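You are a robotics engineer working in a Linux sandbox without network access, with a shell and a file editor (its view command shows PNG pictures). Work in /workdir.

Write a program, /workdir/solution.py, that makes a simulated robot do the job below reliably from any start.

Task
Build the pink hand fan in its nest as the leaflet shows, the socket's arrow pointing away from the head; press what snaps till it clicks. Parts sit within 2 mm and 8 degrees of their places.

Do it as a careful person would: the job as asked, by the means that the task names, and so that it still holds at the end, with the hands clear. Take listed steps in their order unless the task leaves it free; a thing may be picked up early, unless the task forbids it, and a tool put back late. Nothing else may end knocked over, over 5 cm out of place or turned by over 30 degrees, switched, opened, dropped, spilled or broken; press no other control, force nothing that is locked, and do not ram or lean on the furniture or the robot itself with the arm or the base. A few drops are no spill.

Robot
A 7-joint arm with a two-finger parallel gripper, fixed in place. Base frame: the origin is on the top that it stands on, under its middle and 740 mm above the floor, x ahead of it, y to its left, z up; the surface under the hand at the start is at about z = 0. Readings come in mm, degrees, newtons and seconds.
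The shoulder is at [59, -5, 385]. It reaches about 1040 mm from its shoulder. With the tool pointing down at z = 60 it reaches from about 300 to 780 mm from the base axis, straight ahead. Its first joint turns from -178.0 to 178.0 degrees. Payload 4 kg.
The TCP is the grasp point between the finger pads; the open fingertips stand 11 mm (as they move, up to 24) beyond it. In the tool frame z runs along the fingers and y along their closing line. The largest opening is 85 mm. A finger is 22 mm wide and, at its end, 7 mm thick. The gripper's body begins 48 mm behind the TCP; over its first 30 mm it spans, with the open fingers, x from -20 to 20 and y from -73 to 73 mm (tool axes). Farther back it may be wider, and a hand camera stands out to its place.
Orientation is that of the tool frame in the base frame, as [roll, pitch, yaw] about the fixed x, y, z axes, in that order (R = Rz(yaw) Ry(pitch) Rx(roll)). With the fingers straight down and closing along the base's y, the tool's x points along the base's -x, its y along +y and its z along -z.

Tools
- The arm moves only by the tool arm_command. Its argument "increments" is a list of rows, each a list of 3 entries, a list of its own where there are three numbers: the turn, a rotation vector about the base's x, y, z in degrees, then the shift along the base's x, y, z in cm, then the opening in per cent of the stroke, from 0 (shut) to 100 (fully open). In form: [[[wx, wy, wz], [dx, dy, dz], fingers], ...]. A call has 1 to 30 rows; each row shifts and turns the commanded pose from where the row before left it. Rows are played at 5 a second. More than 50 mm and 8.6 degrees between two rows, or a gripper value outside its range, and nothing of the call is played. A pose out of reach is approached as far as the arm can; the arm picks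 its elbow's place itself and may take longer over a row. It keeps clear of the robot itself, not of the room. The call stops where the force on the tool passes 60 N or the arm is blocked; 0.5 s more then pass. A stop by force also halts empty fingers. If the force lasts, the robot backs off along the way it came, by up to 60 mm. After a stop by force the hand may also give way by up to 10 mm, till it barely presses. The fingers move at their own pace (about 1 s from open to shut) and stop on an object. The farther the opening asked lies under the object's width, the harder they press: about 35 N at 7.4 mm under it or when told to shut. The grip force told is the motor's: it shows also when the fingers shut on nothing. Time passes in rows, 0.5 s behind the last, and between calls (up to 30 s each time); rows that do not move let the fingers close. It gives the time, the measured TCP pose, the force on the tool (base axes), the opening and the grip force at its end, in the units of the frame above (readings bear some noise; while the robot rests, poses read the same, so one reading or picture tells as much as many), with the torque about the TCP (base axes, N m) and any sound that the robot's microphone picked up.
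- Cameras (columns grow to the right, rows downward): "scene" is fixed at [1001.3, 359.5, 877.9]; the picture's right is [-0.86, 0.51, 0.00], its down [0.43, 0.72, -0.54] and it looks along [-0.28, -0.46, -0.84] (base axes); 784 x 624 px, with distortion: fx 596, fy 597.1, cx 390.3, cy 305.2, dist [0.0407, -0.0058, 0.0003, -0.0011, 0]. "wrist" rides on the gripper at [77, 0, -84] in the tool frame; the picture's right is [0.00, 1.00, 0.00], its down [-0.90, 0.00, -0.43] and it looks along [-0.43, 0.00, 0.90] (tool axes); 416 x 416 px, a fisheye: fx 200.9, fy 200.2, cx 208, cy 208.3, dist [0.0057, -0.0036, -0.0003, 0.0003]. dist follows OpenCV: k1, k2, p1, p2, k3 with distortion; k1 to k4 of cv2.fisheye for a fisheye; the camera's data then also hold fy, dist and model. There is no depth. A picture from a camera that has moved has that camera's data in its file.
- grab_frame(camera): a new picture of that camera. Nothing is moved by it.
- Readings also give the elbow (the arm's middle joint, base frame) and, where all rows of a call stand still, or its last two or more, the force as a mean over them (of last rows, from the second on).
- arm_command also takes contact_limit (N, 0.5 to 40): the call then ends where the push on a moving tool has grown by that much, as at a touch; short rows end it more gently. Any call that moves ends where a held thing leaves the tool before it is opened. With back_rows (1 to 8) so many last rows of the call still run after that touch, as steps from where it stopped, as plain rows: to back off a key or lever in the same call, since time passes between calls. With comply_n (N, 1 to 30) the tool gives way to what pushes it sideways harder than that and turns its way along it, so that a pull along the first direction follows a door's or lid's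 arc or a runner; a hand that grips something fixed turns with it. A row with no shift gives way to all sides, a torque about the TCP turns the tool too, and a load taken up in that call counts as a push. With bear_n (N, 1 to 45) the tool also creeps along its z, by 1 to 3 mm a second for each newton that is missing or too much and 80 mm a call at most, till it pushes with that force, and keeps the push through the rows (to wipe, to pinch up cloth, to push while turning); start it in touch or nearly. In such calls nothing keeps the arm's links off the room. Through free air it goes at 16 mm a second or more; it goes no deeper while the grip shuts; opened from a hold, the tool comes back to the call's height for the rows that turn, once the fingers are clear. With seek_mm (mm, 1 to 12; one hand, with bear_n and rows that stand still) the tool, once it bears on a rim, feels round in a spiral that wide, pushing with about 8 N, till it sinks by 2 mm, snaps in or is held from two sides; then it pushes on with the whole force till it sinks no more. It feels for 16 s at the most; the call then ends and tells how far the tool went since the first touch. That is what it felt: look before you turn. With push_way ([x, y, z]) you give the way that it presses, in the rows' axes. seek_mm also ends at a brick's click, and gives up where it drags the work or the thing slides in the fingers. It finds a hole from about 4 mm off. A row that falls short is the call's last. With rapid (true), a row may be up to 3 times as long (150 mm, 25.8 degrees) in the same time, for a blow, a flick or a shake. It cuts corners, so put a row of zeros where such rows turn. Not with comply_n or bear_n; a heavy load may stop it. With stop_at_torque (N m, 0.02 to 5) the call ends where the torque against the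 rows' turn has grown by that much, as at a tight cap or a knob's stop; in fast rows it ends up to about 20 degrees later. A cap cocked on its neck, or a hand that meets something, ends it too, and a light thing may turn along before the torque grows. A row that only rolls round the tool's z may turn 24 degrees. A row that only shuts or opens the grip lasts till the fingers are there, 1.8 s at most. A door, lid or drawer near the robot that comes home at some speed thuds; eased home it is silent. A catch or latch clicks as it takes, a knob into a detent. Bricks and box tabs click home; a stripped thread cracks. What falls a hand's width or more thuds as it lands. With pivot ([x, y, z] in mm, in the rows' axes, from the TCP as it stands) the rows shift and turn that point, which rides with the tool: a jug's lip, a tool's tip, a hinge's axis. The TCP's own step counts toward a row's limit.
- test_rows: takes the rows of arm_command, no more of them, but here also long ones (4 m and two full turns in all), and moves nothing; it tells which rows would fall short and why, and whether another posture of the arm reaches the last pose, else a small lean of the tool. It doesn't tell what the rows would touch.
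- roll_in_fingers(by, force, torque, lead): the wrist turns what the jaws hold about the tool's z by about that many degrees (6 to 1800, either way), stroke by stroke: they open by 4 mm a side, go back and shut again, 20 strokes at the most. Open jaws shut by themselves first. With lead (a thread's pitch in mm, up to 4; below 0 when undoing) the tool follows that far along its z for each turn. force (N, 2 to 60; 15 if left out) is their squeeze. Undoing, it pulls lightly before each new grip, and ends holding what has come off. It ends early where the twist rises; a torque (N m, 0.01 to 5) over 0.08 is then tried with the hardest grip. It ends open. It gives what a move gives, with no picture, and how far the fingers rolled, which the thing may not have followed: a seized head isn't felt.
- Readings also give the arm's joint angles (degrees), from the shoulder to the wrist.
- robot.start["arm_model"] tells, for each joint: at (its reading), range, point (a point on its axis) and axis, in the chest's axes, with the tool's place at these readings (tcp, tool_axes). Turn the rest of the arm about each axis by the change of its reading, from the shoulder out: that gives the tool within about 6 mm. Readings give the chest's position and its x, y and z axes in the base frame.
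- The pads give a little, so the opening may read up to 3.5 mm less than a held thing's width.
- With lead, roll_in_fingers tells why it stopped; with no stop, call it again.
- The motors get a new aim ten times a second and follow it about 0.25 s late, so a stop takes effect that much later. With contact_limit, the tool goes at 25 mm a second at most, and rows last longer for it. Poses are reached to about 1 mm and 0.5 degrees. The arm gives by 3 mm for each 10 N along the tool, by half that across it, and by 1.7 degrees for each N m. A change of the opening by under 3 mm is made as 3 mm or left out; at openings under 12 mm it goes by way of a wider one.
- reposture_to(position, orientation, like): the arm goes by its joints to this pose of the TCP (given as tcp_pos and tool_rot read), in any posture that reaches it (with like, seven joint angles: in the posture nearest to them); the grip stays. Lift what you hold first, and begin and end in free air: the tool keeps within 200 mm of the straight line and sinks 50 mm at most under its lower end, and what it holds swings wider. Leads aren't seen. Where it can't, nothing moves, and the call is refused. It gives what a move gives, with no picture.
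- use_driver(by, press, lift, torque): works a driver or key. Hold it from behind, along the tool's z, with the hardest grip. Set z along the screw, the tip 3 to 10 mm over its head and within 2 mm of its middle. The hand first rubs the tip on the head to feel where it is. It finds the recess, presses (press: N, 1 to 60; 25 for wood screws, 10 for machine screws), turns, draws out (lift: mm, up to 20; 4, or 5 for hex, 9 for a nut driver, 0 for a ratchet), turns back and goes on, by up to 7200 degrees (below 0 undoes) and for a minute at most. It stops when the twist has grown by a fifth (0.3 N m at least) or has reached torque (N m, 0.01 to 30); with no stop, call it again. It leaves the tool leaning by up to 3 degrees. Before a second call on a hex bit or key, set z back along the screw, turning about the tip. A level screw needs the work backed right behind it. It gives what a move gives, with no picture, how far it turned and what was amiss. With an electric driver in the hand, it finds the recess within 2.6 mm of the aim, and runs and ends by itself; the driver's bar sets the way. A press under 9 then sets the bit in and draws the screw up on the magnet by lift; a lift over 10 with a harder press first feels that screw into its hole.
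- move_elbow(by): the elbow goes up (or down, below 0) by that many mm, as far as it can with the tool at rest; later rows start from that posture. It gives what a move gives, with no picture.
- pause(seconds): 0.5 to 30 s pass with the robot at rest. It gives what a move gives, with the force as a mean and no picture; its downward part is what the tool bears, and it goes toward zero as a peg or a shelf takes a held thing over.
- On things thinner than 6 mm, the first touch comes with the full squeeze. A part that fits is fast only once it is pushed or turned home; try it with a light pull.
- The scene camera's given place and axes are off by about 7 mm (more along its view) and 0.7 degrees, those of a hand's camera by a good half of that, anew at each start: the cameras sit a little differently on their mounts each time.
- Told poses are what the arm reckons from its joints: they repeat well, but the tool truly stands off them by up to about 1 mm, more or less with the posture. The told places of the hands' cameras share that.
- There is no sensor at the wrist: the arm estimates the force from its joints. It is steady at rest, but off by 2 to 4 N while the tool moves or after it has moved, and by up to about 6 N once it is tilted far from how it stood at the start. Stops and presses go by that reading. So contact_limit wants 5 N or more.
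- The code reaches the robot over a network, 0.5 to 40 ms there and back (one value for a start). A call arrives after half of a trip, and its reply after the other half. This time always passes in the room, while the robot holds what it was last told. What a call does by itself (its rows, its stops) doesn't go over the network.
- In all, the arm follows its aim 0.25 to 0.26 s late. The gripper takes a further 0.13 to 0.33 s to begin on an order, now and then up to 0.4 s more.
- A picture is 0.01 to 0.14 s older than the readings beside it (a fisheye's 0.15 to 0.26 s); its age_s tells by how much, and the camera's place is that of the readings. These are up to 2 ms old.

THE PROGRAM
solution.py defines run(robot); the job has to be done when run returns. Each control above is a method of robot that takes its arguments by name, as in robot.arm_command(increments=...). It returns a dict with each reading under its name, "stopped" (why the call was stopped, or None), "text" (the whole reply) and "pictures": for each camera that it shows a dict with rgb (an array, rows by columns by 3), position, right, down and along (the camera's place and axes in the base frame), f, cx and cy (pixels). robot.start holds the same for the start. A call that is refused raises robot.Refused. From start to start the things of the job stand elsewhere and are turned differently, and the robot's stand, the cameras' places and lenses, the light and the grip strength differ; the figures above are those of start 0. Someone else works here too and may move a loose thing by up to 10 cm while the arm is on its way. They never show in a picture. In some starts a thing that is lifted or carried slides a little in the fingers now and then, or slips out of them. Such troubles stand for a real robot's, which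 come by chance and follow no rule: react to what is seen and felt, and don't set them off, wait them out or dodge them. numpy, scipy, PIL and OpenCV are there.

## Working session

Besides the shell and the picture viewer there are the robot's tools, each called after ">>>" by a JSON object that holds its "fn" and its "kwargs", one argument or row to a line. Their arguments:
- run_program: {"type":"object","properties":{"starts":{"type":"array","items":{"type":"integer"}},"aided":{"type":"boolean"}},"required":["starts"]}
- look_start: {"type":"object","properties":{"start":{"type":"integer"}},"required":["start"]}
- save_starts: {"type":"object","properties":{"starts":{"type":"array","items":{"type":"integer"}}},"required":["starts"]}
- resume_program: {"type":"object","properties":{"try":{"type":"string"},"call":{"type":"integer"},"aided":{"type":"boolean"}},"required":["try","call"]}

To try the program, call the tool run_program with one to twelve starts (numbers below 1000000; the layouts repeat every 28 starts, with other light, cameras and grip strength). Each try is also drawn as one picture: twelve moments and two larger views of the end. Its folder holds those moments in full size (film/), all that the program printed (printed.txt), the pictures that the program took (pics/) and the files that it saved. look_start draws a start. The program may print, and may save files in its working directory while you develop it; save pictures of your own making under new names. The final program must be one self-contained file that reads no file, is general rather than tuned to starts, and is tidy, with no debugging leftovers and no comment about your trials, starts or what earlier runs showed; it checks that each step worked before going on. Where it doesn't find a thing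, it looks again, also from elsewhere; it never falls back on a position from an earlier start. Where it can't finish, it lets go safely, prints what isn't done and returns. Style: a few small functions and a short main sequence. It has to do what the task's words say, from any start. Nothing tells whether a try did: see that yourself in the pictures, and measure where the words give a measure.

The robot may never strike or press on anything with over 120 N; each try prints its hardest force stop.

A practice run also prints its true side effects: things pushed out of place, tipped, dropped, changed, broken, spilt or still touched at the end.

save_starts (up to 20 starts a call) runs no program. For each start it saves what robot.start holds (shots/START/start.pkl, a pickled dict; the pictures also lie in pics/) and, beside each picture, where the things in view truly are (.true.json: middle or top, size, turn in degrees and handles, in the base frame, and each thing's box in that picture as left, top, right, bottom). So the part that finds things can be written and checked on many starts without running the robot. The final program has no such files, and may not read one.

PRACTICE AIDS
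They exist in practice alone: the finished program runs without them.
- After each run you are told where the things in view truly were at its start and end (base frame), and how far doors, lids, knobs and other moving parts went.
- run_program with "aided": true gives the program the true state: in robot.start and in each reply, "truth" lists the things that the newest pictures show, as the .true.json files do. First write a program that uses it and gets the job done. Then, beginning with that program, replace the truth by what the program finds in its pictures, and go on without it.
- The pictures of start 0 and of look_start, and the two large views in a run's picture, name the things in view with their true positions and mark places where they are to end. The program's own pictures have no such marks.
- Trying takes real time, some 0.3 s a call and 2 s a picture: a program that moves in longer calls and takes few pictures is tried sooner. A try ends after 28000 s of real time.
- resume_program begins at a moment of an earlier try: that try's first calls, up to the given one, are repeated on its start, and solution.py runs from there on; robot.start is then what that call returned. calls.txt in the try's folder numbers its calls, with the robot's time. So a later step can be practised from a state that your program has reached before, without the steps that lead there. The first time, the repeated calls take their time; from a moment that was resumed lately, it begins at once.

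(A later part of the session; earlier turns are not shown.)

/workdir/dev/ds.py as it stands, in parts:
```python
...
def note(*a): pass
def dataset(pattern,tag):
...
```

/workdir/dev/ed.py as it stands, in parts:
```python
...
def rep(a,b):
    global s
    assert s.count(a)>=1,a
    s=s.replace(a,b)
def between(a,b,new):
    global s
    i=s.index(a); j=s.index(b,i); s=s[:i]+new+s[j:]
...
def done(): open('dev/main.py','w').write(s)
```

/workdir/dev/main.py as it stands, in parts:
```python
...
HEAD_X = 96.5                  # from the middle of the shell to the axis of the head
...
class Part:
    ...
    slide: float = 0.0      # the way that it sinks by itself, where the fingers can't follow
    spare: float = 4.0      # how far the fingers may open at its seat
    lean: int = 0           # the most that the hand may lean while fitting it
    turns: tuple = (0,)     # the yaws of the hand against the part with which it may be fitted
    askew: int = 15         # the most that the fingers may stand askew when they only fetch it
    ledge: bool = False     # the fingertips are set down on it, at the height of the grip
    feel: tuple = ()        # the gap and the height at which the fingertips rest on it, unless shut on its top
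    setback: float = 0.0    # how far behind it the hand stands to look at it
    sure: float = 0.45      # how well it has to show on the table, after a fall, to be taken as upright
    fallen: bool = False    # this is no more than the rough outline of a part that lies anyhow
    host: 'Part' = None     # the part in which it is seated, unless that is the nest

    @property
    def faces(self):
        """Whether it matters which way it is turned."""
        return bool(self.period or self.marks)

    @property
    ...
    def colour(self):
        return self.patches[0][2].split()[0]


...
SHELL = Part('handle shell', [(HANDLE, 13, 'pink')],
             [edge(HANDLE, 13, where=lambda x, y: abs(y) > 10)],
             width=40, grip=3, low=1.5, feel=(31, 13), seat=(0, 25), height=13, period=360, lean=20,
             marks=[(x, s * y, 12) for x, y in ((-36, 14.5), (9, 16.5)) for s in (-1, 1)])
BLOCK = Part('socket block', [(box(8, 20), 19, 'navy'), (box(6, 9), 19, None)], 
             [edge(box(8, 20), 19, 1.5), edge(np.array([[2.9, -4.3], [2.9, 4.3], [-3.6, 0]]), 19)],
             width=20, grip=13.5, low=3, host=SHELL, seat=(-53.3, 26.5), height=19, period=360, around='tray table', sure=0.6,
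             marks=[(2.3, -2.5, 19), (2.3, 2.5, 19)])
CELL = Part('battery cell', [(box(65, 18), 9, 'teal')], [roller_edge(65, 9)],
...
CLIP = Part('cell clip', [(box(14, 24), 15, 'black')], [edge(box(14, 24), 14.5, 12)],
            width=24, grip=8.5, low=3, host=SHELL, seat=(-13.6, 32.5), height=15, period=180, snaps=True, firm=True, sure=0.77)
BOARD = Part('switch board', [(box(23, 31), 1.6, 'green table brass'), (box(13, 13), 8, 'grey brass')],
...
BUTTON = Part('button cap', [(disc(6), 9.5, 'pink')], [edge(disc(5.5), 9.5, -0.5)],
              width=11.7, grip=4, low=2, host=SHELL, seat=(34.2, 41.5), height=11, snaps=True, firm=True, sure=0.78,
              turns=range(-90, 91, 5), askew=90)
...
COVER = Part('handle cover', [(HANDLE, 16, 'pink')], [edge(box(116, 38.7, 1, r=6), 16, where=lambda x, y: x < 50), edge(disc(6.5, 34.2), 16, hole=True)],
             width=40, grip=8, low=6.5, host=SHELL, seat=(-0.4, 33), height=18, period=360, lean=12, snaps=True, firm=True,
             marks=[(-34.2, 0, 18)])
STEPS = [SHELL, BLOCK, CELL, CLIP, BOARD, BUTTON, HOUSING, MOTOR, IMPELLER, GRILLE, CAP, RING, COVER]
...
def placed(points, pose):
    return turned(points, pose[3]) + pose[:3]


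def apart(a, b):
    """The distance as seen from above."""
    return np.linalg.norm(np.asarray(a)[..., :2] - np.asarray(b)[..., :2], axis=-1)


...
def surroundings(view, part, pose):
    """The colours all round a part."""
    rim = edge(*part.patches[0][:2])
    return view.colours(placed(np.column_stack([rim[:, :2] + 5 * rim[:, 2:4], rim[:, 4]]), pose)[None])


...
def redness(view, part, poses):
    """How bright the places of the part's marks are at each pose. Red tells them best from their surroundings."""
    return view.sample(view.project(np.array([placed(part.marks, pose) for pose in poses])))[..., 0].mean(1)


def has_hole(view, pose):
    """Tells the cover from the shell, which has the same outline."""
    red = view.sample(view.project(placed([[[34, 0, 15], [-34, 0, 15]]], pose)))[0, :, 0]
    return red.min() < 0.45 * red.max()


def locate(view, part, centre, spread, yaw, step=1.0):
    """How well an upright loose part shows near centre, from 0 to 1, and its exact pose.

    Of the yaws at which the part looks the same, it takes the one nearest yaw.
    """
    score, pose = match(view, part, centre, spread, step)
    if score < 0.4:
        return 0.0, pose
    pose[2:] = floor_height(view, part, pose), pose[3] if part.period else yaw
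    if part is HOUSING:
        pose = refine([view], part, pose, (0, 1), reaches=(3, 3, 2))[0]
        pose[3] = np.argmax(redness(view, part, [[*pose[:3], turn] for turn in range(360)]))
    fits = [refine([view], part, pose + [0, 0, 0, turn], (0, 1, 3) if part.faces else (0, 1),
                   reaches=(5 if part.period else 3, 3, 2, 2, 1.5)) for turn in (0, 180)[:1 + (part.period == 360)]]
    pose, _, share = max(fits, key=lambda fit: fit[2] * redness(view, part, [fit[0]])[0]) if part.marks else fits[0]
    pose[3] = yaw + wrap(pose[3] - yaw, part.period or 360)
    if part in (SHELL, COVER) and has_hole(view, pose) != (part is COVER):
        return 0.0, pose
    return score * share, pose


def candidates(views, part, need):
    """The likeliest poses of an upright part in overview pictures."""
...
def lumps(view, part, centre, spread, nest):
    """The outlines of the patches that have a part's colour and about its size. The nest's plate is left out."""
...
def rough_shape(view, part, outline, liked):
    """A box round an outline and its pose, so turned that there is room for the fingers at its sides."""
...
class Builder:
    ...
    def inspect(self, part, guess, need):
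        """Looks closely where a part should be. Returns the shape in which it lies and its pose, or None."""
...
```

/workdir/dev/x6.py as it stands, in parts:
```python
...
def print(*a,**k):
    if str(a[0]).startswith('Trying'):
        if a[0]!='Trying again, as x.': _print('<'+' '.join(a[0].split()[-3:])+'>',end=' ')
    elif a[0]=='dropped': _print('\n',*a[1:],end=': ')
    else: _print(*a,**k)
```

```bash
cd /workdir && sed -n 660,1100p dev/main.py; cat dev/dbg.py dev/ed.py dev/x6.py
```

```text
        self.reading = self.robot.reposture_to(position=self.tcp.tolist(), orientation=[180, 0, wrap(yaw)],
                                               like=[turn, 40, 0, 80, 0, 60, wrap(yaw - turn)])
        self.resync()

    def look(self):
        view = View(self.robot.grab_frame(camera='wrist')['pictures']['wrist'], self.reading, self.mount, self.gains)
        self.gains = view.gains
        return view

    def look_at(self, point, yaw, z=LOOK_Z, lean=0, setback=CAMERA_AHEAD):
        """A picture with open fingers from above point, or from as near to there as the arm gets."""
        goal = within_reach([*(point[:2] - turned([setback, 0], yaw)), z, yaw, lean])
        flipped = abs(self.reading['joint angles'][4]) > 100
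        if flipped or not self.travel(goal, gap=STROKE):
            note('odd unwind', flipped)
            self.unwind()
            if not self.travel(goal, gap=STROKE):
                raise Failed('the hand did not get to where it should look from')
        return self.look()


# ---------------------------------------------------------------- the job

class Builder:
    def __init__(self, robot):
        self.robot, self.arm = robot, Arm(robot)
        self.trays, self.overviews, self.built = [], [], []
        self.nest = None
        self.frames = {}    # for each host, the nest's frame as it follows from how the host sits
        self.lie = 0.0      # the yaw of the last part found
        self.hint = None    # where the present part was last known to be
        self.upsets = 0     # how many tries with it have failed since it fell or was rolled over, the fall included
        self.bench = None   # the free place on which it is rolled over
        self.rolls = 0
        self.level = 0.0    # the error in the heights that the hand feels

    def find_nest(self):
        """Finds the trays and, roughly, the nest between them. Ends with the hand high above it."""
        arm, picture = self.arm, self.robot.start['pictures']['scene']
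        for place in ((380, 0), (380, -200), (380, 200), None):
            scene = View(picture)
            self.trays = find_trays(scene)
            if len(self.trays) == 2:
                score, pose = match(scene, NEST, np.mean(self.trays, 0), 250, 3)
                note('nest', self.trays, score, pose)
                if score > 0.4:
                    arm.home = pose
                    arm.unwind()
                    return pose
            if place:
                arm.swing_to(place)
                picture = self.robot.grab_frame(camera='scene')['pictures']['scene']
        raise Failed('the nest and its trays were not found')

    def calibrate(self, pose):
        """Measures the nest from several sides, and with it how the wrist camera sits on its mount."""
        arm, views = self.arm, []
        for x, turn, z, lean in ((70, 0, 135, 0), (130, 0, 90, 0), (70, -70, 90, 0), (90, 45, 90, 0), (90, 0, 90, 20)):
            yaw = pose[3] + turn * np.sign(wrap(pose[3] - bearing(pose)))
            views.append(arm.look_at(placed([x, 0, 0], pose), yaw, z, lean))
            if len(views) == 1:
                pose = refine(views, NEST, match(views[0], NEST, pose, 40, 1.5)[1], (0, 1, 2, 3), reaches=(10, 6, 3))[0]
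                pose[2] = 0
        self.nest, arm.mount, share = refine(views, NEST, pose, mount=arm.mount, reaches=(12, 8, 5, 3, 2, 1.5))
        note('calibrated', self.nest, arm.mount, share)
        if share < 0.5:
            raise Failed('the nest could not be measured')
        self.lie = self.nest[3]

    def survey(self, z, turn):
        places = sorted([*self.trays, self.nest[:2]], key=lambda p: -turned(p, -self.nest[3])[0])
        yaw = self.nest[3] - turn * np.sign(wrap(self.nest[3] - bearing(self.nest)))
        self.overviews = [self.arm.look_at(place, yaw, z, setback=65) for place in places]

    def strays(self, view, part, centre, spread):
        """What may be a fallen part, the nearest first: lumps on open ground that are neither the fan nor another part."""
        others = [other for other in STEPS[STEPS.index(part) + 1:] if other.colour == part.colour]
        fan = placed(np.linspace([-45, 0, 0], [HEAD_X, 0, 0]), self.nest)
        found = [rough_shape(view, part, outline, self.lie) for outline in lumps(view, part, centre, spread, self.nest)]
        return [(shape, pose) for shape, pose in sorted(found, key=lambda f: apart(f[1], centre))
                if apart(pose, centre) < spread and apart(pose, fan).min() > 30
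                and np.isin(surroundings(view, shape, pose), ['tray', 'navy', 'table']).mean() > 0.4
                and all(locate(view, other, pose, 8, 0)[0] < 0.55 for other in others)]

    def inspect(self, part, guess, need):
        """Looks closely where a part should be. Returns the shape in which it lies and its pose, or None."""
        shape = part
        for _ in range(3):
            guess = np.array([*guess[:2], TRAY_FLOOR, self.lie + wrap(guess[3] - self.lie, 180) * bool(part.period)])
            try:
                turn, lean = any_stance(part, guess, shape.setback)[3:]
                view = self.arm.look_at(guess, guess[3] + turn, LOOK_Z + 10 * (part is HOUSING), lean,
                                        shape.setback - 24 * np.sin(np.radians(lean)))
            except Failed as trouble:
                note('odd', trouble)
                return None
            quality, pose = locate(view, part, guess, 35, self.lie)
            note('fit', part.name, quality, pose)
            found = [(part, pose)] if quality > need else []
            if self.upsets > (quality > part.sure):
                found = self.strays(view, part, guess, 45) + found
                note('odd strays', part.name, *[np.r_[p, 2 * s.patches[0][0].max(0)] for s, p in found])
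            if not found:
                return None
            shape, pose = found[0]
            if apart(pose, guess) < 15:
                return shape, pose
            guess = pose

    def guesses(self, part):
        """Places to look at, each with how well the part has to show there. Takes new overviews as needed."""
        if self.hint is not None:
            yield self.hint, 0.47
        if not self.upsets:
            yield from ((pose, 0.47) for pose in candidates(self.overviews, part, 0.42))
        for z, turn, need in ((150, 0, 0.47), (190, 25, 0.35), (150, -25, 0.35)):
            self.survey(z, turn)
            yield from ((pose, need) for pose in candidates(self.overviews, part, need - 0.08))
            self.upsets = max(self.upsets, z > 150)
            for view in self.overviews * bool(self.upsets):
                yield from ((pose, need) for _, pose in self.strays(view, part, view.origin, 200)[:2])

    def find(self, part):
        """The shape in which a loose part lies, and its pose."""
        for guess, need in self.guesses(part):
            found = self.inspect(part, guess, need)
            if found:
                self.hint, self.lie = found[1], found[1][3] + 50 * found[0].fallen
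                return found
        raise Failed(f'the {part.name} was not found')

    def grasp(self, part, pose, hold, room=12, deeper=0.0):
        """Grips a part, as much deeper than planned as the fingers get, and returns the hold that it truly has."""
        arm, hold = self.arm, raised(hold, self.level)
        hand = hand_for(pose, hold)
        deeper = 8 if part.ledge and not hold[4] else deeper
        arm.travel(raised(hand, part.height - part.grip + 6), gap=part.width + room, rest=0)
        arm.touch(raised(hand, -deeper), 6 if deeper else 8)
        if arm.tcp[2] < hand[2] + (12 if part.fallen else 2):
            arm.move(0, rest=1)
            note('grasp', part.name, arm.tcp - hand[:3], arm.reading['finger_gap'], arm.reading['ft_force'])
            if part.fallen and arm.reading['finger_gap'] > 5:
                part.width = arm.reading['finger_gap']
            if abs(arm.reading['finger_gap'] - part.width) < (4 if part.period and wrap(hold[3], 180) else 2.5):
                return hold + [*turned(turned(arm.tcp - hand[:3], -hand[3]) * [1, 0, 1], hold[3]), 0, 0]
        note('odd grasp', part.name, arm.tcp - hand[:3], arm.reading['finger_gap'])
        arm.move(part.width + room, raised(arm.pose, to=max(LOOK_Z, arm.pose[2] + 20)))
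        raise Missed(f'the {part.name} could not be gripped')

    def holds(self, part):
        return self.arm.gap == 0 and self.arm.reading['finger_gap'] > part.width - 4

    def clearance(self, part, start, goal):
        """The height at which a part passes over the loose parts and what is built on its way."""
        way = np.linspace(start[:2], goal[:2], 30)
        passed = [other for other in self.built if apart(way, self.seat(other)).min() < radius(other) + radius(part) + 10]
        return 7 + max([LOOSE_TOP] + [other.seat[1] + other.height for other in passed])

    def carry(self, part, hold, place):
        """Carries the held part to above a place, or lets it down where it is if it can't get there."""
        arm, hand = self.arm, hand_for(place, hold)
        top = self.clearance(part, arm.tip, hand) + hold[2] + 11 * abs(np.sin(np.radians(hold[4])))
        top = max(top, arm.pose[2] + 15)
        arrived = arm.move(raised(arm.pose, 12), raised(arm.pose, to=top), step=15) and arm.travel(raised(hand, to=top), top, step=25)
        note('carried', part.name, arm.reading['stopped'], arm.reading['finger_gap'])
        if not arrived or not self.holds(part):
            self.hint = np.array([*arm.tip, arm.pose[3] - hold[3]])
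            if self.holds(part):
                arm.touch(raised(arm.pose, to=hold[2] - 3), 6)
                self.let_go()
            raise Lost(f'the {part.name} was lost on its way')

    def let_go(self, spare=4.0):
        arm = self.arm
        arm.move(arm.reading['finger_gap'] + spare, rest=1)
        arm.move(raised(arm.pose, 12), raised(arm.pose, 30), step=12)

    def set_down(self, part, hold, place):
        self.carry(part, hold, place)
        self.hint = place
        self.arm.touch(raised(hand_for(place, hold), -6), 6)
        self.let_go()

    def free_place(self, part, yaw, holds=None):
        """A place near the nest with room around the part, which the arm reaches well with each of those holds."""
        ground = 'tray' if part is BOARD else 'table'   # the board has the table's colour
        points = grid(self.nest, TRAY_FLOOR * (ground == 'tray'), 240, 2)
        free = self.arm.look_at(self.nest, self.nest[3], 150, setback=65).colours(points) == ground
        free = cv2.medianBlur(np.uint8(np.pad(free[2:-2, 2:-2], 2)), 3)
        room = 2 * cv2.distanceTransform(free, cv2.DIST_L2, 5)
        value = np.minimum(room, part.width / 2 + (50 if holds else 30)) - 0.1 * apart(points, self.nest)
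        for hold, z in product(holds or [hand_at([0, 0, part.grip], 0, 0, part.width)], (0, 100)):
            value[~reachable(hand_for(np.array([0, 0, z, yaw]), hold), 30, points)] -= 100
        best = np.unravel_index(value.argmax(), value.shape)
        note('free place', turned(points[best] - self.nest[:3], -self.nest[3]), room[best], value[best])
        return np.array([*points[best], yaw])

    def fetch(self, part, pose, place, **options):
        """Brings a part that lies awkwardly to a place where it can be taken for fitting."""
        self.set_down(part, self.grasp(part, pose, any_stance(part, pose), **options), place)

    def roll_over(self, part, shape, pose):
        """Brings a fallen part to a free place or, once it lies there, rolls it over by swinging the hand."""
        arm, leans = self.arm, (-62, 46) if part.flat else (-55, 38)
        lying = hand_at([7, 0, shape.grip + 9], 0, leans[0], shape.width)
        standing = hand_at([0, 0, max(np.ptp(shape.patches[0][0][:, 0]) / 2 - 7, 10)], 0, leans[1], shape.width)
        if self.bench is None:
            yaw = self.nest[3] + 180 * (abs(wrap(self.nest[3] - bearing(self.nest))) > 45)
            self.bench = self.free_place(shape, yaw, (lying, standing))
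        self.lie = self.bench[3]
        pose[3] = self.lie + wrap(pose[3] - self.lie, 180)
        if apart(pose, self.bench) > 35 or radius(part) > 31:
            self.upsets = 1
            return self.fetch(shape, pose, self.bench)
        if abs(pose[3] - self.lie) > 25:
            self.fetch(shape, pose, self.bench)
            pose = self.bench
        arm.travel(within_reach([*pose[:2], LOOK_Z, pose[3], 0]))
        self.grasp(shape, pose, lying)
        self.set_down(shape, standing, self.bench)
        arm.move(within_reach([*arm.pose[:2], 130, arm.pose[3], 0]))
        self.upsets, self.rolls = 1, self.rolls + 1
        self.lie += 90 * (self.rolls % 4 == 3)

    def seat(self, part):
        frame = self.frames.get(part.host, self.nest)
        return np.array([*placed([part.seat[0], 0, part.seat[1]], frame), frame[3]])

    def insert(self, part, hand):
        """Lowers the held part into its seat, feeling for it if need be. Returns whether it may be let go."""
        arm, hand = self.arm, raised(hand, part.slide)

        def stuck(by=3.2):
            return self.holds(part) and not arm.clicked and (arm.tcp[2] > hand[2] + by or apart(arm.tcp, hand) > 4.5)

        arm.touch(hand if part.slide else raised(hand, -8))
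        note('touch', part.name, turned(arm.tcp - hand[:3], -self.nest[3]))
        if stuck(3.2 if part.snaps else 1.5):
            arm.seek(22 if part.firm else 12)
            note('odd sought', part.name, turned(arm.tcp - hand[:3], -self.nest[3]))
            if part.slide and arm.tcp[2] < hand[2]:
                arm.move(raised(arm.pose, to=hand[2]))
        if part.firm and self.holds(part) and not arm.clicked and not stuck():
            arm.push(25)
            note('push', part.name, turned(arm.tcp - hand[:3], -self.nest[3]), arm.clicked)
        return not stuck(1.5 if part.slide else 3.2)

    def press(self, part, force):
        """Presses on the part in its seat with the fingertips. Returns how far it stands above its place."""
        arm, (gap, height) = self.arm, part.feel or (0, part.height)
        hand = hand_at(self.seat(part)[:3] + [0, 0, height], arm.pose[3], 0, gap)
        arm.travel(raised(hand, 15), hand[2] + 15, gap)
        arm.touch(raised(hand, -8))
        if arm.tcp[2] < hand[2] + 5:
            arm.push(force)
        proud = arm.tcp[2] - hand[2] - self.level
        note('pressed', part.name, proud)
        arm.move(raised(arm.pose, 20))
        return proud

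    def align(self, host):
        """Measures how a part sits, as others go into it."""
        seat = self.seat(host)
        view = self.arm.look_at(seat, seat[3], LOOK_Z + 10 * (host is not SHELL), setback=max(host.setback, 20))
        pose, _, share = refine([view], host, seat, (0, 1, 3) if host.period else (0, 1), reaches=(3, 2, 1.5))
        note('check', host.name, turned(pose - seat, -seat[3]), share)
        if share < 0.6 or apart(pose, seat) > 2.5:
            pose = seat
        self.frames[host] = np.array([*(pose[:2] - turned([host.seat[0], 0], pose[3])), 0, pose[3]])

    def deliver(self, part):
        """Takes a loose part to its seat or, where that can't be done yet, lays it ready for that."""
        (shape, pose), seat = self.find(part), self.seat(part)
        if shape is not part:
            return self.roll_over(part, shape, pose)
        hold = stance(part, [pose, seat], part.turns, part.lean)
        if hold is None:
            return self.fetch(part, pose, self.free_place(part, seat[3] if part.faces else pose[3]))
        hold = self.grasp(part, pose, hold)
        self.carry(part, hold, seat)
        hook(self, part, hold, seat)
        if not self.insert(part, hand_for(seat, hold)):
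            note('odd put back', part.name)
            self.set_down(part, hold, pose)
            raise Missed(f'the {part.name} stuck above its seat')
        self.hint = seat
        self.let_go(part.spare)

    def settle(self, part):
        """Presses home a part that was left at its seat. If it stands proud, takes it out again."""
        self.hint = None
        proud = 0 if part.snaps and self.arm.clicked else self.press(part, 35 if part.snaps else 10)
        if self.arm.clicked if part.snaps else abs(proud) < (2.5 if part is SHELL else 1.4):
            self.level += proud * (part is SHELL)
            return self.built.append(part)
        note('odd take out', part.name, proud)
        if proud > -1.4:
            pose = self.seat(part) + [0, 0, proud + part.slide, 0]
            place = self.free_place(part, pose[3]) if self.bench is None else np.array([*self.bench[:3], pose[3]])
            self.fetch(part, pose, place, room=part.spare + 2, deeper=max(proud, 0))
        raise Missed(f'the {part.name} was not in its place')

    def fit(self, part):
        """Works on a part till it is home."""
        if part.host in self.built[-1:] or part is COVER:
            self.align(part.host)
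        self.lie = self.nest[3] if self.upsets else self.lie
        self.hint, self.bench, self.upsets, self.rolls, self.arm.clicked = None, None, 0, 0, False
        for _ in range(24):
            try:
                if self.hint is None or apart(self.hint, self.seat(part)) > 45:
                    self.deliver(part)
                else:
                    return self.settle(part)
            except Missed as trouble:
                print(f'Trying again, as {trouble}.')
                self.upsets = 1 if isinstance(trouble, Lost) else self.upsets + bool(self.upsets)
        raise Failed(f'the {part.name} would not go home')

    def withdraw(self):
        """Lets down what the hand may still hold, and takes the hand clear of the work."""
        arm = self.arm
        if arm.gap == 0 and arm.reading['finger_gap'] > 2:
            arm.touch(raised(arm.pose, to=arm.tcp[2] - arm.tip[2] + 2), 6)
            self.let_go()
        arm.move(within_reach(raised(arm.pose, to=200)))


def run(robot):
    builder = Builder(robot)
    try:
        builder.calibrate(builder.find_nest())
        for part in STEPS:
            builder.fit(part)
        print('The fan is built.')
    except (Failed, robot.Refused) as trouble:
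        print(f'Not done, as {trouble}. Still to fit: ' + ', '.join(part.name for part in STEPS[len(builder.built):]))
    builder.withdraw()

import time as _time, pickle as _pickle, traceback as _tb
_LOG=[]; _ROBOT=[None]; _T0=_time.process_time()
def _fmt(a):
    if isinstance(a,Part): return a.name
    if isinstance(a,View): return '<view>'
    if isinstance(a,(float,np.floating)): return f'{a:.2f}'
    if isinstance(a,(np.ndarray,list,tuple)):
        try: return '['+' '.join(f'{v:.1f}' if abs(v)>=100 else f'{v:.2f}' for v in np.ravel(np.array(a,float)))+']'
        except Exception: return str(a)
    return str(a)
_LINES=[]
def note(*a):
    r=_ROBOT[0]; _LINES.append(f'{r.n if r else 0:4d} '+' '.join(_fmt(x) for x in a))
    if r is None: print(_LINES[-1])
    else: r.log.append(('note',r.n,[x.name if isinstance(x,Part) else None if isinstance(x,View) else str(x) if isinstance(x,Exception) else x for x in a]))
class _Spy:
    def __init__(s,robot): s._r=robot; s.start=robot.start; s.Refused=robot.Refused; s.n=0; s.log=[]
    def __getattr__(s,name):
        f=getattr(s._r,name)
        def call(**k):
            out=f(**k); s.n+=1
            s.log.append((name,s.n,k,{a:b for a,b in out.items() if a!='pictures'}))
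            t=out['text']; st=out['stopped']
            if st and 'by as much as was asked' not in st: note('STOP',st[:200])
            if 'heard' in t: note('HEARD',t.partition('heard')[2].split('\n')[0][:60])
            if 'out of reach' in t: note('REACH')
            return out
        return call
_run=run
def run(robot):
    r=_ROBOT[0]=_Spy(robot)
    try: _run(r)
    except Exception: print(_tb.format_exc()[-900:])
    finally:
        _LINES.append(f'cpu {_time.process_time()-_T0:.0f}')
        open('log.txt','w').write('\n'.join(_LINES)+'\n'); _pickle.dump(r.log,open('log.pkl','wb'))
def hook(*a): pass

s=open('dev/main.py').read()
def rep(a,b):
    global s
    assert s.count(a)>=1,a
    s=s.replace(a,b)
def between(a,b,new):
    global s
    i=s.index(a); j=s.index(b,i); s=s[:i]+new+s[j:]
import atexit
def done(): open('dev/main.py','w').write(s)

_carry=Builder.carry; _DONE=set(); _RNG=[]
def _truth(b,part):
    NAMES={SHELL:'ribbed handle shell',BLOCK:'charging socket block',CELL:'fan battery cell',CLIP:'cell clip',BOARD:'switch board',BUTTON:'button cap',HOUSING:'head housing',MOTOR:'small motor',IMPELLER:'loose impeller',GRILLE:'front grille',CAP:'display cap',RING:'front ring',COVER:'handle cover'}
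    for l in b.robot.log[::-1]:
        if l[0]!='note':
            t=l[3].get('truth') or []; t=t['things'] if isinstance(t,dict) else t
            for x in t:
                if x['name']==NAMES[part]: return x
def carry(b,part,hold,place):
    """lets go of each listed part once, on the first half of its way, from a tilted moving hand"""
    if not _RNG: _RNG.append(np.random.default_rng(int(abs(b.robot.start['tcp_pos'][0])*10)+_SEED))
    rng=_RNG[0]; arm=b.arm
    if part in _PARTS and part not in _DONE:
        _DONE.add(part)
        hand=hand_for(place,hold); top=b.clearance(part,arm.tip,hand)+hold[2]
        arm.move(raised(arm.pose,12),raised(arm.pose,to=top+10),step=15)
        a=arm.pose.copy(); f=rng.uniform(0.1,0.62)
        p=a.copy(); p[:2]+=f*(hand[:2]-a[:2]); p[4]=rng.choice([-1,1])*rng.uniform(20,38)
        if not reachable(p): p[4]*=-1
        p=within_reach(p); q=p.copy(); q[:2]+=0.15*(hand[:2]-a[:2]); q[2]+=5; q=within_reach(q)
        arm.move(p); arm.move(part.width+5,rest=0) if 0 else None
        arm.move(part.width+6,q,step=12,rest=4); arm.move(raised(np.r_[q[:4],0],10)); arm.gap=0
        t=_truth(b,part); print('dropped',part.name,t and (np.round(turned(np.array(t['centre'])-b.nest[:3],-b.nest[3])).tolist(),t['tilt']))
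        b.hint=np.array([*arm.tip,arm.pose[3]-hold[3]])
        raise Lost('x')
    return _carry(b,part,hold,place)
Builder.carry=carry
_find=Builder.find
def find(b,part):
    shape,pose=_find(b,part)
    if b.upsets:
        t=_truth(b,part); note('case',part.name,shape is part,t['tilt'],pose,t['centre'])
        print(f"{'U' if shape is part else 'L'}{t['tilt']}"+('!' if apart(pose,t['centre'])>12 else ''),end=' ')
    return shape,pose
Builder.find=find
_print=print
def print(*a,**k):
    if str(a[0]).startswith('Trying'):
        if a[0]!='Trying again, as x.': _print('<'+' '.join(a[0].split()[-3:])+'>',end=' ')
    elif a[0]=='dropped': _print('\n',*a[1:],end=': ')
    else: _print(*a,**k)
```

```bash
cd /workdir && cp dev/main.py dev/main_v7a.py && cat > dev/e9.py <<'EOF'
exec(open('dev/ed.py').read())
rep("    sure: float = 0.45      # how well it has to show on the table, after a fall, to be taken as upright\n","")
rep(" around='tray table', sure=0.6,\n             marks=","\n             around='tray table', marks=")
rep(", sure=0.77)",")")
rep(" sure=0.78,","")
rep("""    if part in (SHELL, COVER) and has_hole(view, pose) != (part is COVER):
        return 0.0, pose
""","""    if part in (SHELL, COVER) and has_hole(view, pose) != (part is COVER):
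        return 0.0, pose
    if part is BLOCK and redness(view, part, [pose])[0] < 128:
        note('no arrow', redness(view, part, [pose])[0], score * share)
        return 0.0, pose
""")
between("    def strays(self","    def inspect(self",'''    def mistaken(self, view, part, pose, quality=0.0):
        """Whether what lies at pose is rather one of the later parts of the same colour."""
        return any(locate(view, other, pose, 8, 0)[0] > max(quality, 0.55)
                   for other in STEPS[STEPS.index(part) + 1:] if other.colour == part.colour)

    def strays(self, view, part, centre, spread):
        """What may be a fallen part, the nearest first: lumps on open ground, away from the fan."""
        fan = placed(np.linspace([-45, 0, 0], [HEAD_X, 0, 0]), self.nest)
        found = [rough_shape(view, part, outline, self.lie) for outline in lumps(view, part, centre, spread, self.nest)]
        return [(shape, pose) for shape, pose in sorted(found, key=lambda f: apart(f[1], centre))
                if apart(pose, centre) < spread and apart(pose, fan).min() > 30
                and np.isin(surroundings(view, shape, pose), ['tray', 'navy', 'table']).mean() > 0.4
                and not self.mistaken(view, part, pose)]

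''')
rep("""            found = [(part, pose)] if quality > need else []
            if self.upsets > (quality > part.sure):
""","""            upright = quality > need and not (self.upsets and self.mistaken(view, part, pose, quality))
            found = [(part, pose)] if upright and self.upsets < 4 else []
            if self.upsets > (upright and quality > 0.45):
""")
rep("        for _ in range(24):\n","        for attempt in range(24):\n")
rep("self.upsets + bool(self.upsets)","self.upsets + (self.upsets > 0 or attempt > 1)")
done()
EOF
python3 dev/e9.py && cat dev/ds.py | head -60; ls; ls runs 2>/dev/null | tail -3
```

```text
exec(open("dev/slide.py").read().split("\nif __na"+"me__")[0])
def note(*a): pass
def dataset(pattern,tag):
    for run in sorted(glob.glob(f'runs/{pattern}*')):
        if not os.path.exists(run+'/log.pkl'): continue
        P=pics(run); g=view(P[0]).gains
        for o in tagged(P,tag):
            n=[n for n in o['notes'] if n[0]==tag][0]; part=BY[n[1]]; t=things(o).get(NAMES[part])
            tp=None
            if t:
                tp=np.array([*t['centre'],t['yaw']],float)
                if part is HOUSING: tp[:2]+=turned([10,0],tp[3])
            yield run[5:],o,n,part,tp,(lambda o=o,g=g:view(o,g))
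def residuals(v,part,p):
    out=[]
    for k,rows in enumerate(part.edges):
        own,px,ac=measure_edge(v,rows,p,2.5)
        if not len(own): out.append([np.nan]*4); continue
        P=placed(own,p); r=((px-v.project(P))*ac).sum(1)
        i=np.argmin(np.linalg.norm(own[:,None,:2]-rows[None,:,:2],axis=-1),1); n=np.c_[turned(rows[i,2:4],p[3]),0*r]
        g=((v.project(P+n)-v.project(P))*ac).sum(1)
        q=np.round(np.arctan2(rows[i,3],rows[i,2])/(np.pi/2))%4
        out.append([np.median((r/g)[q==j]) if (q==j).any() else np.nan for j in range(4)])
    return out
def overlay(v,part,p,half=22,k=6):
    c=v.project(p[:3]+[0,0,part.height/2]); x0,y0=c-half
    M=np.array([[k,0,-x0*k],[0,k,-y0*k]]); im=cv2.warpAffine(v.rgb.clip(0,255).astype(np.uint8),M,(2*half*k,)*2,flags=cv2.INTER_CUBIC)
    for rows in part.edges:
        for q in v.project(edge_points(v,rows,p)[0]): cv2.circle(im,tuple(np.int32((q-[x0,y0])*k)),1,(255,255,0),-1)
    return im
dev
pics
runs
shots
solution.py
start0
v
039_start16
039_start2
039_start7
```

```bash
cd /workdir && cat dev/slide.py | head -50; cat > /tmp/t.py <<'EOF'
exec(open('dev/ds.py').read())
R=[]
for run,o,n,part,tp,V in dataset('03[2-6]','fit'):
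    if part is BLOCK and n[2]>0.47:
        R.append(redness(V(),part,[n[3]])[0])
print(np.round(np.sort(R)))
EOF
python3 /tmp/t.py
```

```text
exec(open("dev/held.py").read().split("\nif __na"+"me__")[0])
NAMES={SHELL:'ribbed handle shell',BLOCK:'charging socket block',CELL:'fan battery cell',CLIP:'cell clip',BOARD:'switch board',BUTTON:'button cap',HOUSING:'head housing',MOTOR:'small motor',IMPELLER:'loose impeller',GRILLE:'front grille',CAP:'display cap',RING:'front ring',COVER:'handle cover'}
BY={p.name:p for p in STEPS}
def things(o):
    t=o.get('truth') or []; t=t['things'] if isinstance(t,dict) else t
    return {x['name']:x for x in t}
def inhand(r,part):
    t=things(r).get(NAMES[part])
    if t is None: return None
    R=Rot.from_euler('xyz',r['tool_rot'],degrees=True)
    return np.r_[turned(np.array(t['centre'])-r['tcp_pos'],-r['tool_rot'][2]),t.get('tilt',0),r['finger_gap']]
if __name__=='__main__':
  for run in sorted(os.path.dirname(f) for f in glob.glob(f"runs/{sys.argv[1]}*/log.pkl")):
    L=load(run+'/log.pkl'); R={l[1]:l[3] for l in L if l[0]=='arm_command'}; g=None; out=[]; k=0
    for l in L:
        if l[0]=='note' and l[2][0]=='grasp': g=l[1]
        if l[0]=='note' and l[2][0]=='carried':
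            part=BY[l[2][1]]; a,b=inhand(R[g],part),inhand(R[l[1]],part); k+=1
            if a is None or b is None: continue
            d=b-a
            if abs(d[:3]).max()>1.7 or abs(d[3])>2:
                e=things(R[l[1]])[NAMES[part]]
                out.append(f'#{k} @{l[1]} {part.name} {np.round(d,1).tolist()}'+(f" DROP z{e['centre'][2]} tilt{e.get('tilt')}" if d[2]<-9 else ''))
    print(run[5:],k,*out)
[108. 129. 135. 135. 137. 137. 143. 145. 147. 148. 148. 148. 150. 152. 159. 160. 160. 160. 162. 164. 165. 165. 167. 167. 167. 168. 168. 170. 172. 174. 176. 177. 177. 179. 180. 180. 182. 182. 182.
 182. 185. 186. 189. 189. 191. 191. 191. 192. 193. 195. 195. 202. 207. 210. 210. 219. 232. 233. 235.]
```

```bash
cd /workdir && cat > dev/e10.py <<'EOF'
exec(open('dev/ed.py').read())
rep("""    if part is BLOCK and redness(view, part, [pose])[0] < 128:
        note('no arrow', redness(view, part, [pose])[0], score * share)
        return 0.0, pose
""","")
rep("""            if self.upsets > (upright and quality > 0.45):
""","""            sure = upright and quality > 0.45 and (part is not BLOCK or redness(view, part, [pose])[0] > 130)
            if self.upsets > sure:
""")
done()
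EOF
python3 dev/e10.py && cat dev/main.py dev/dbg.py > solution.py && python3 -c "import solution"
```

```text
(no output)
```

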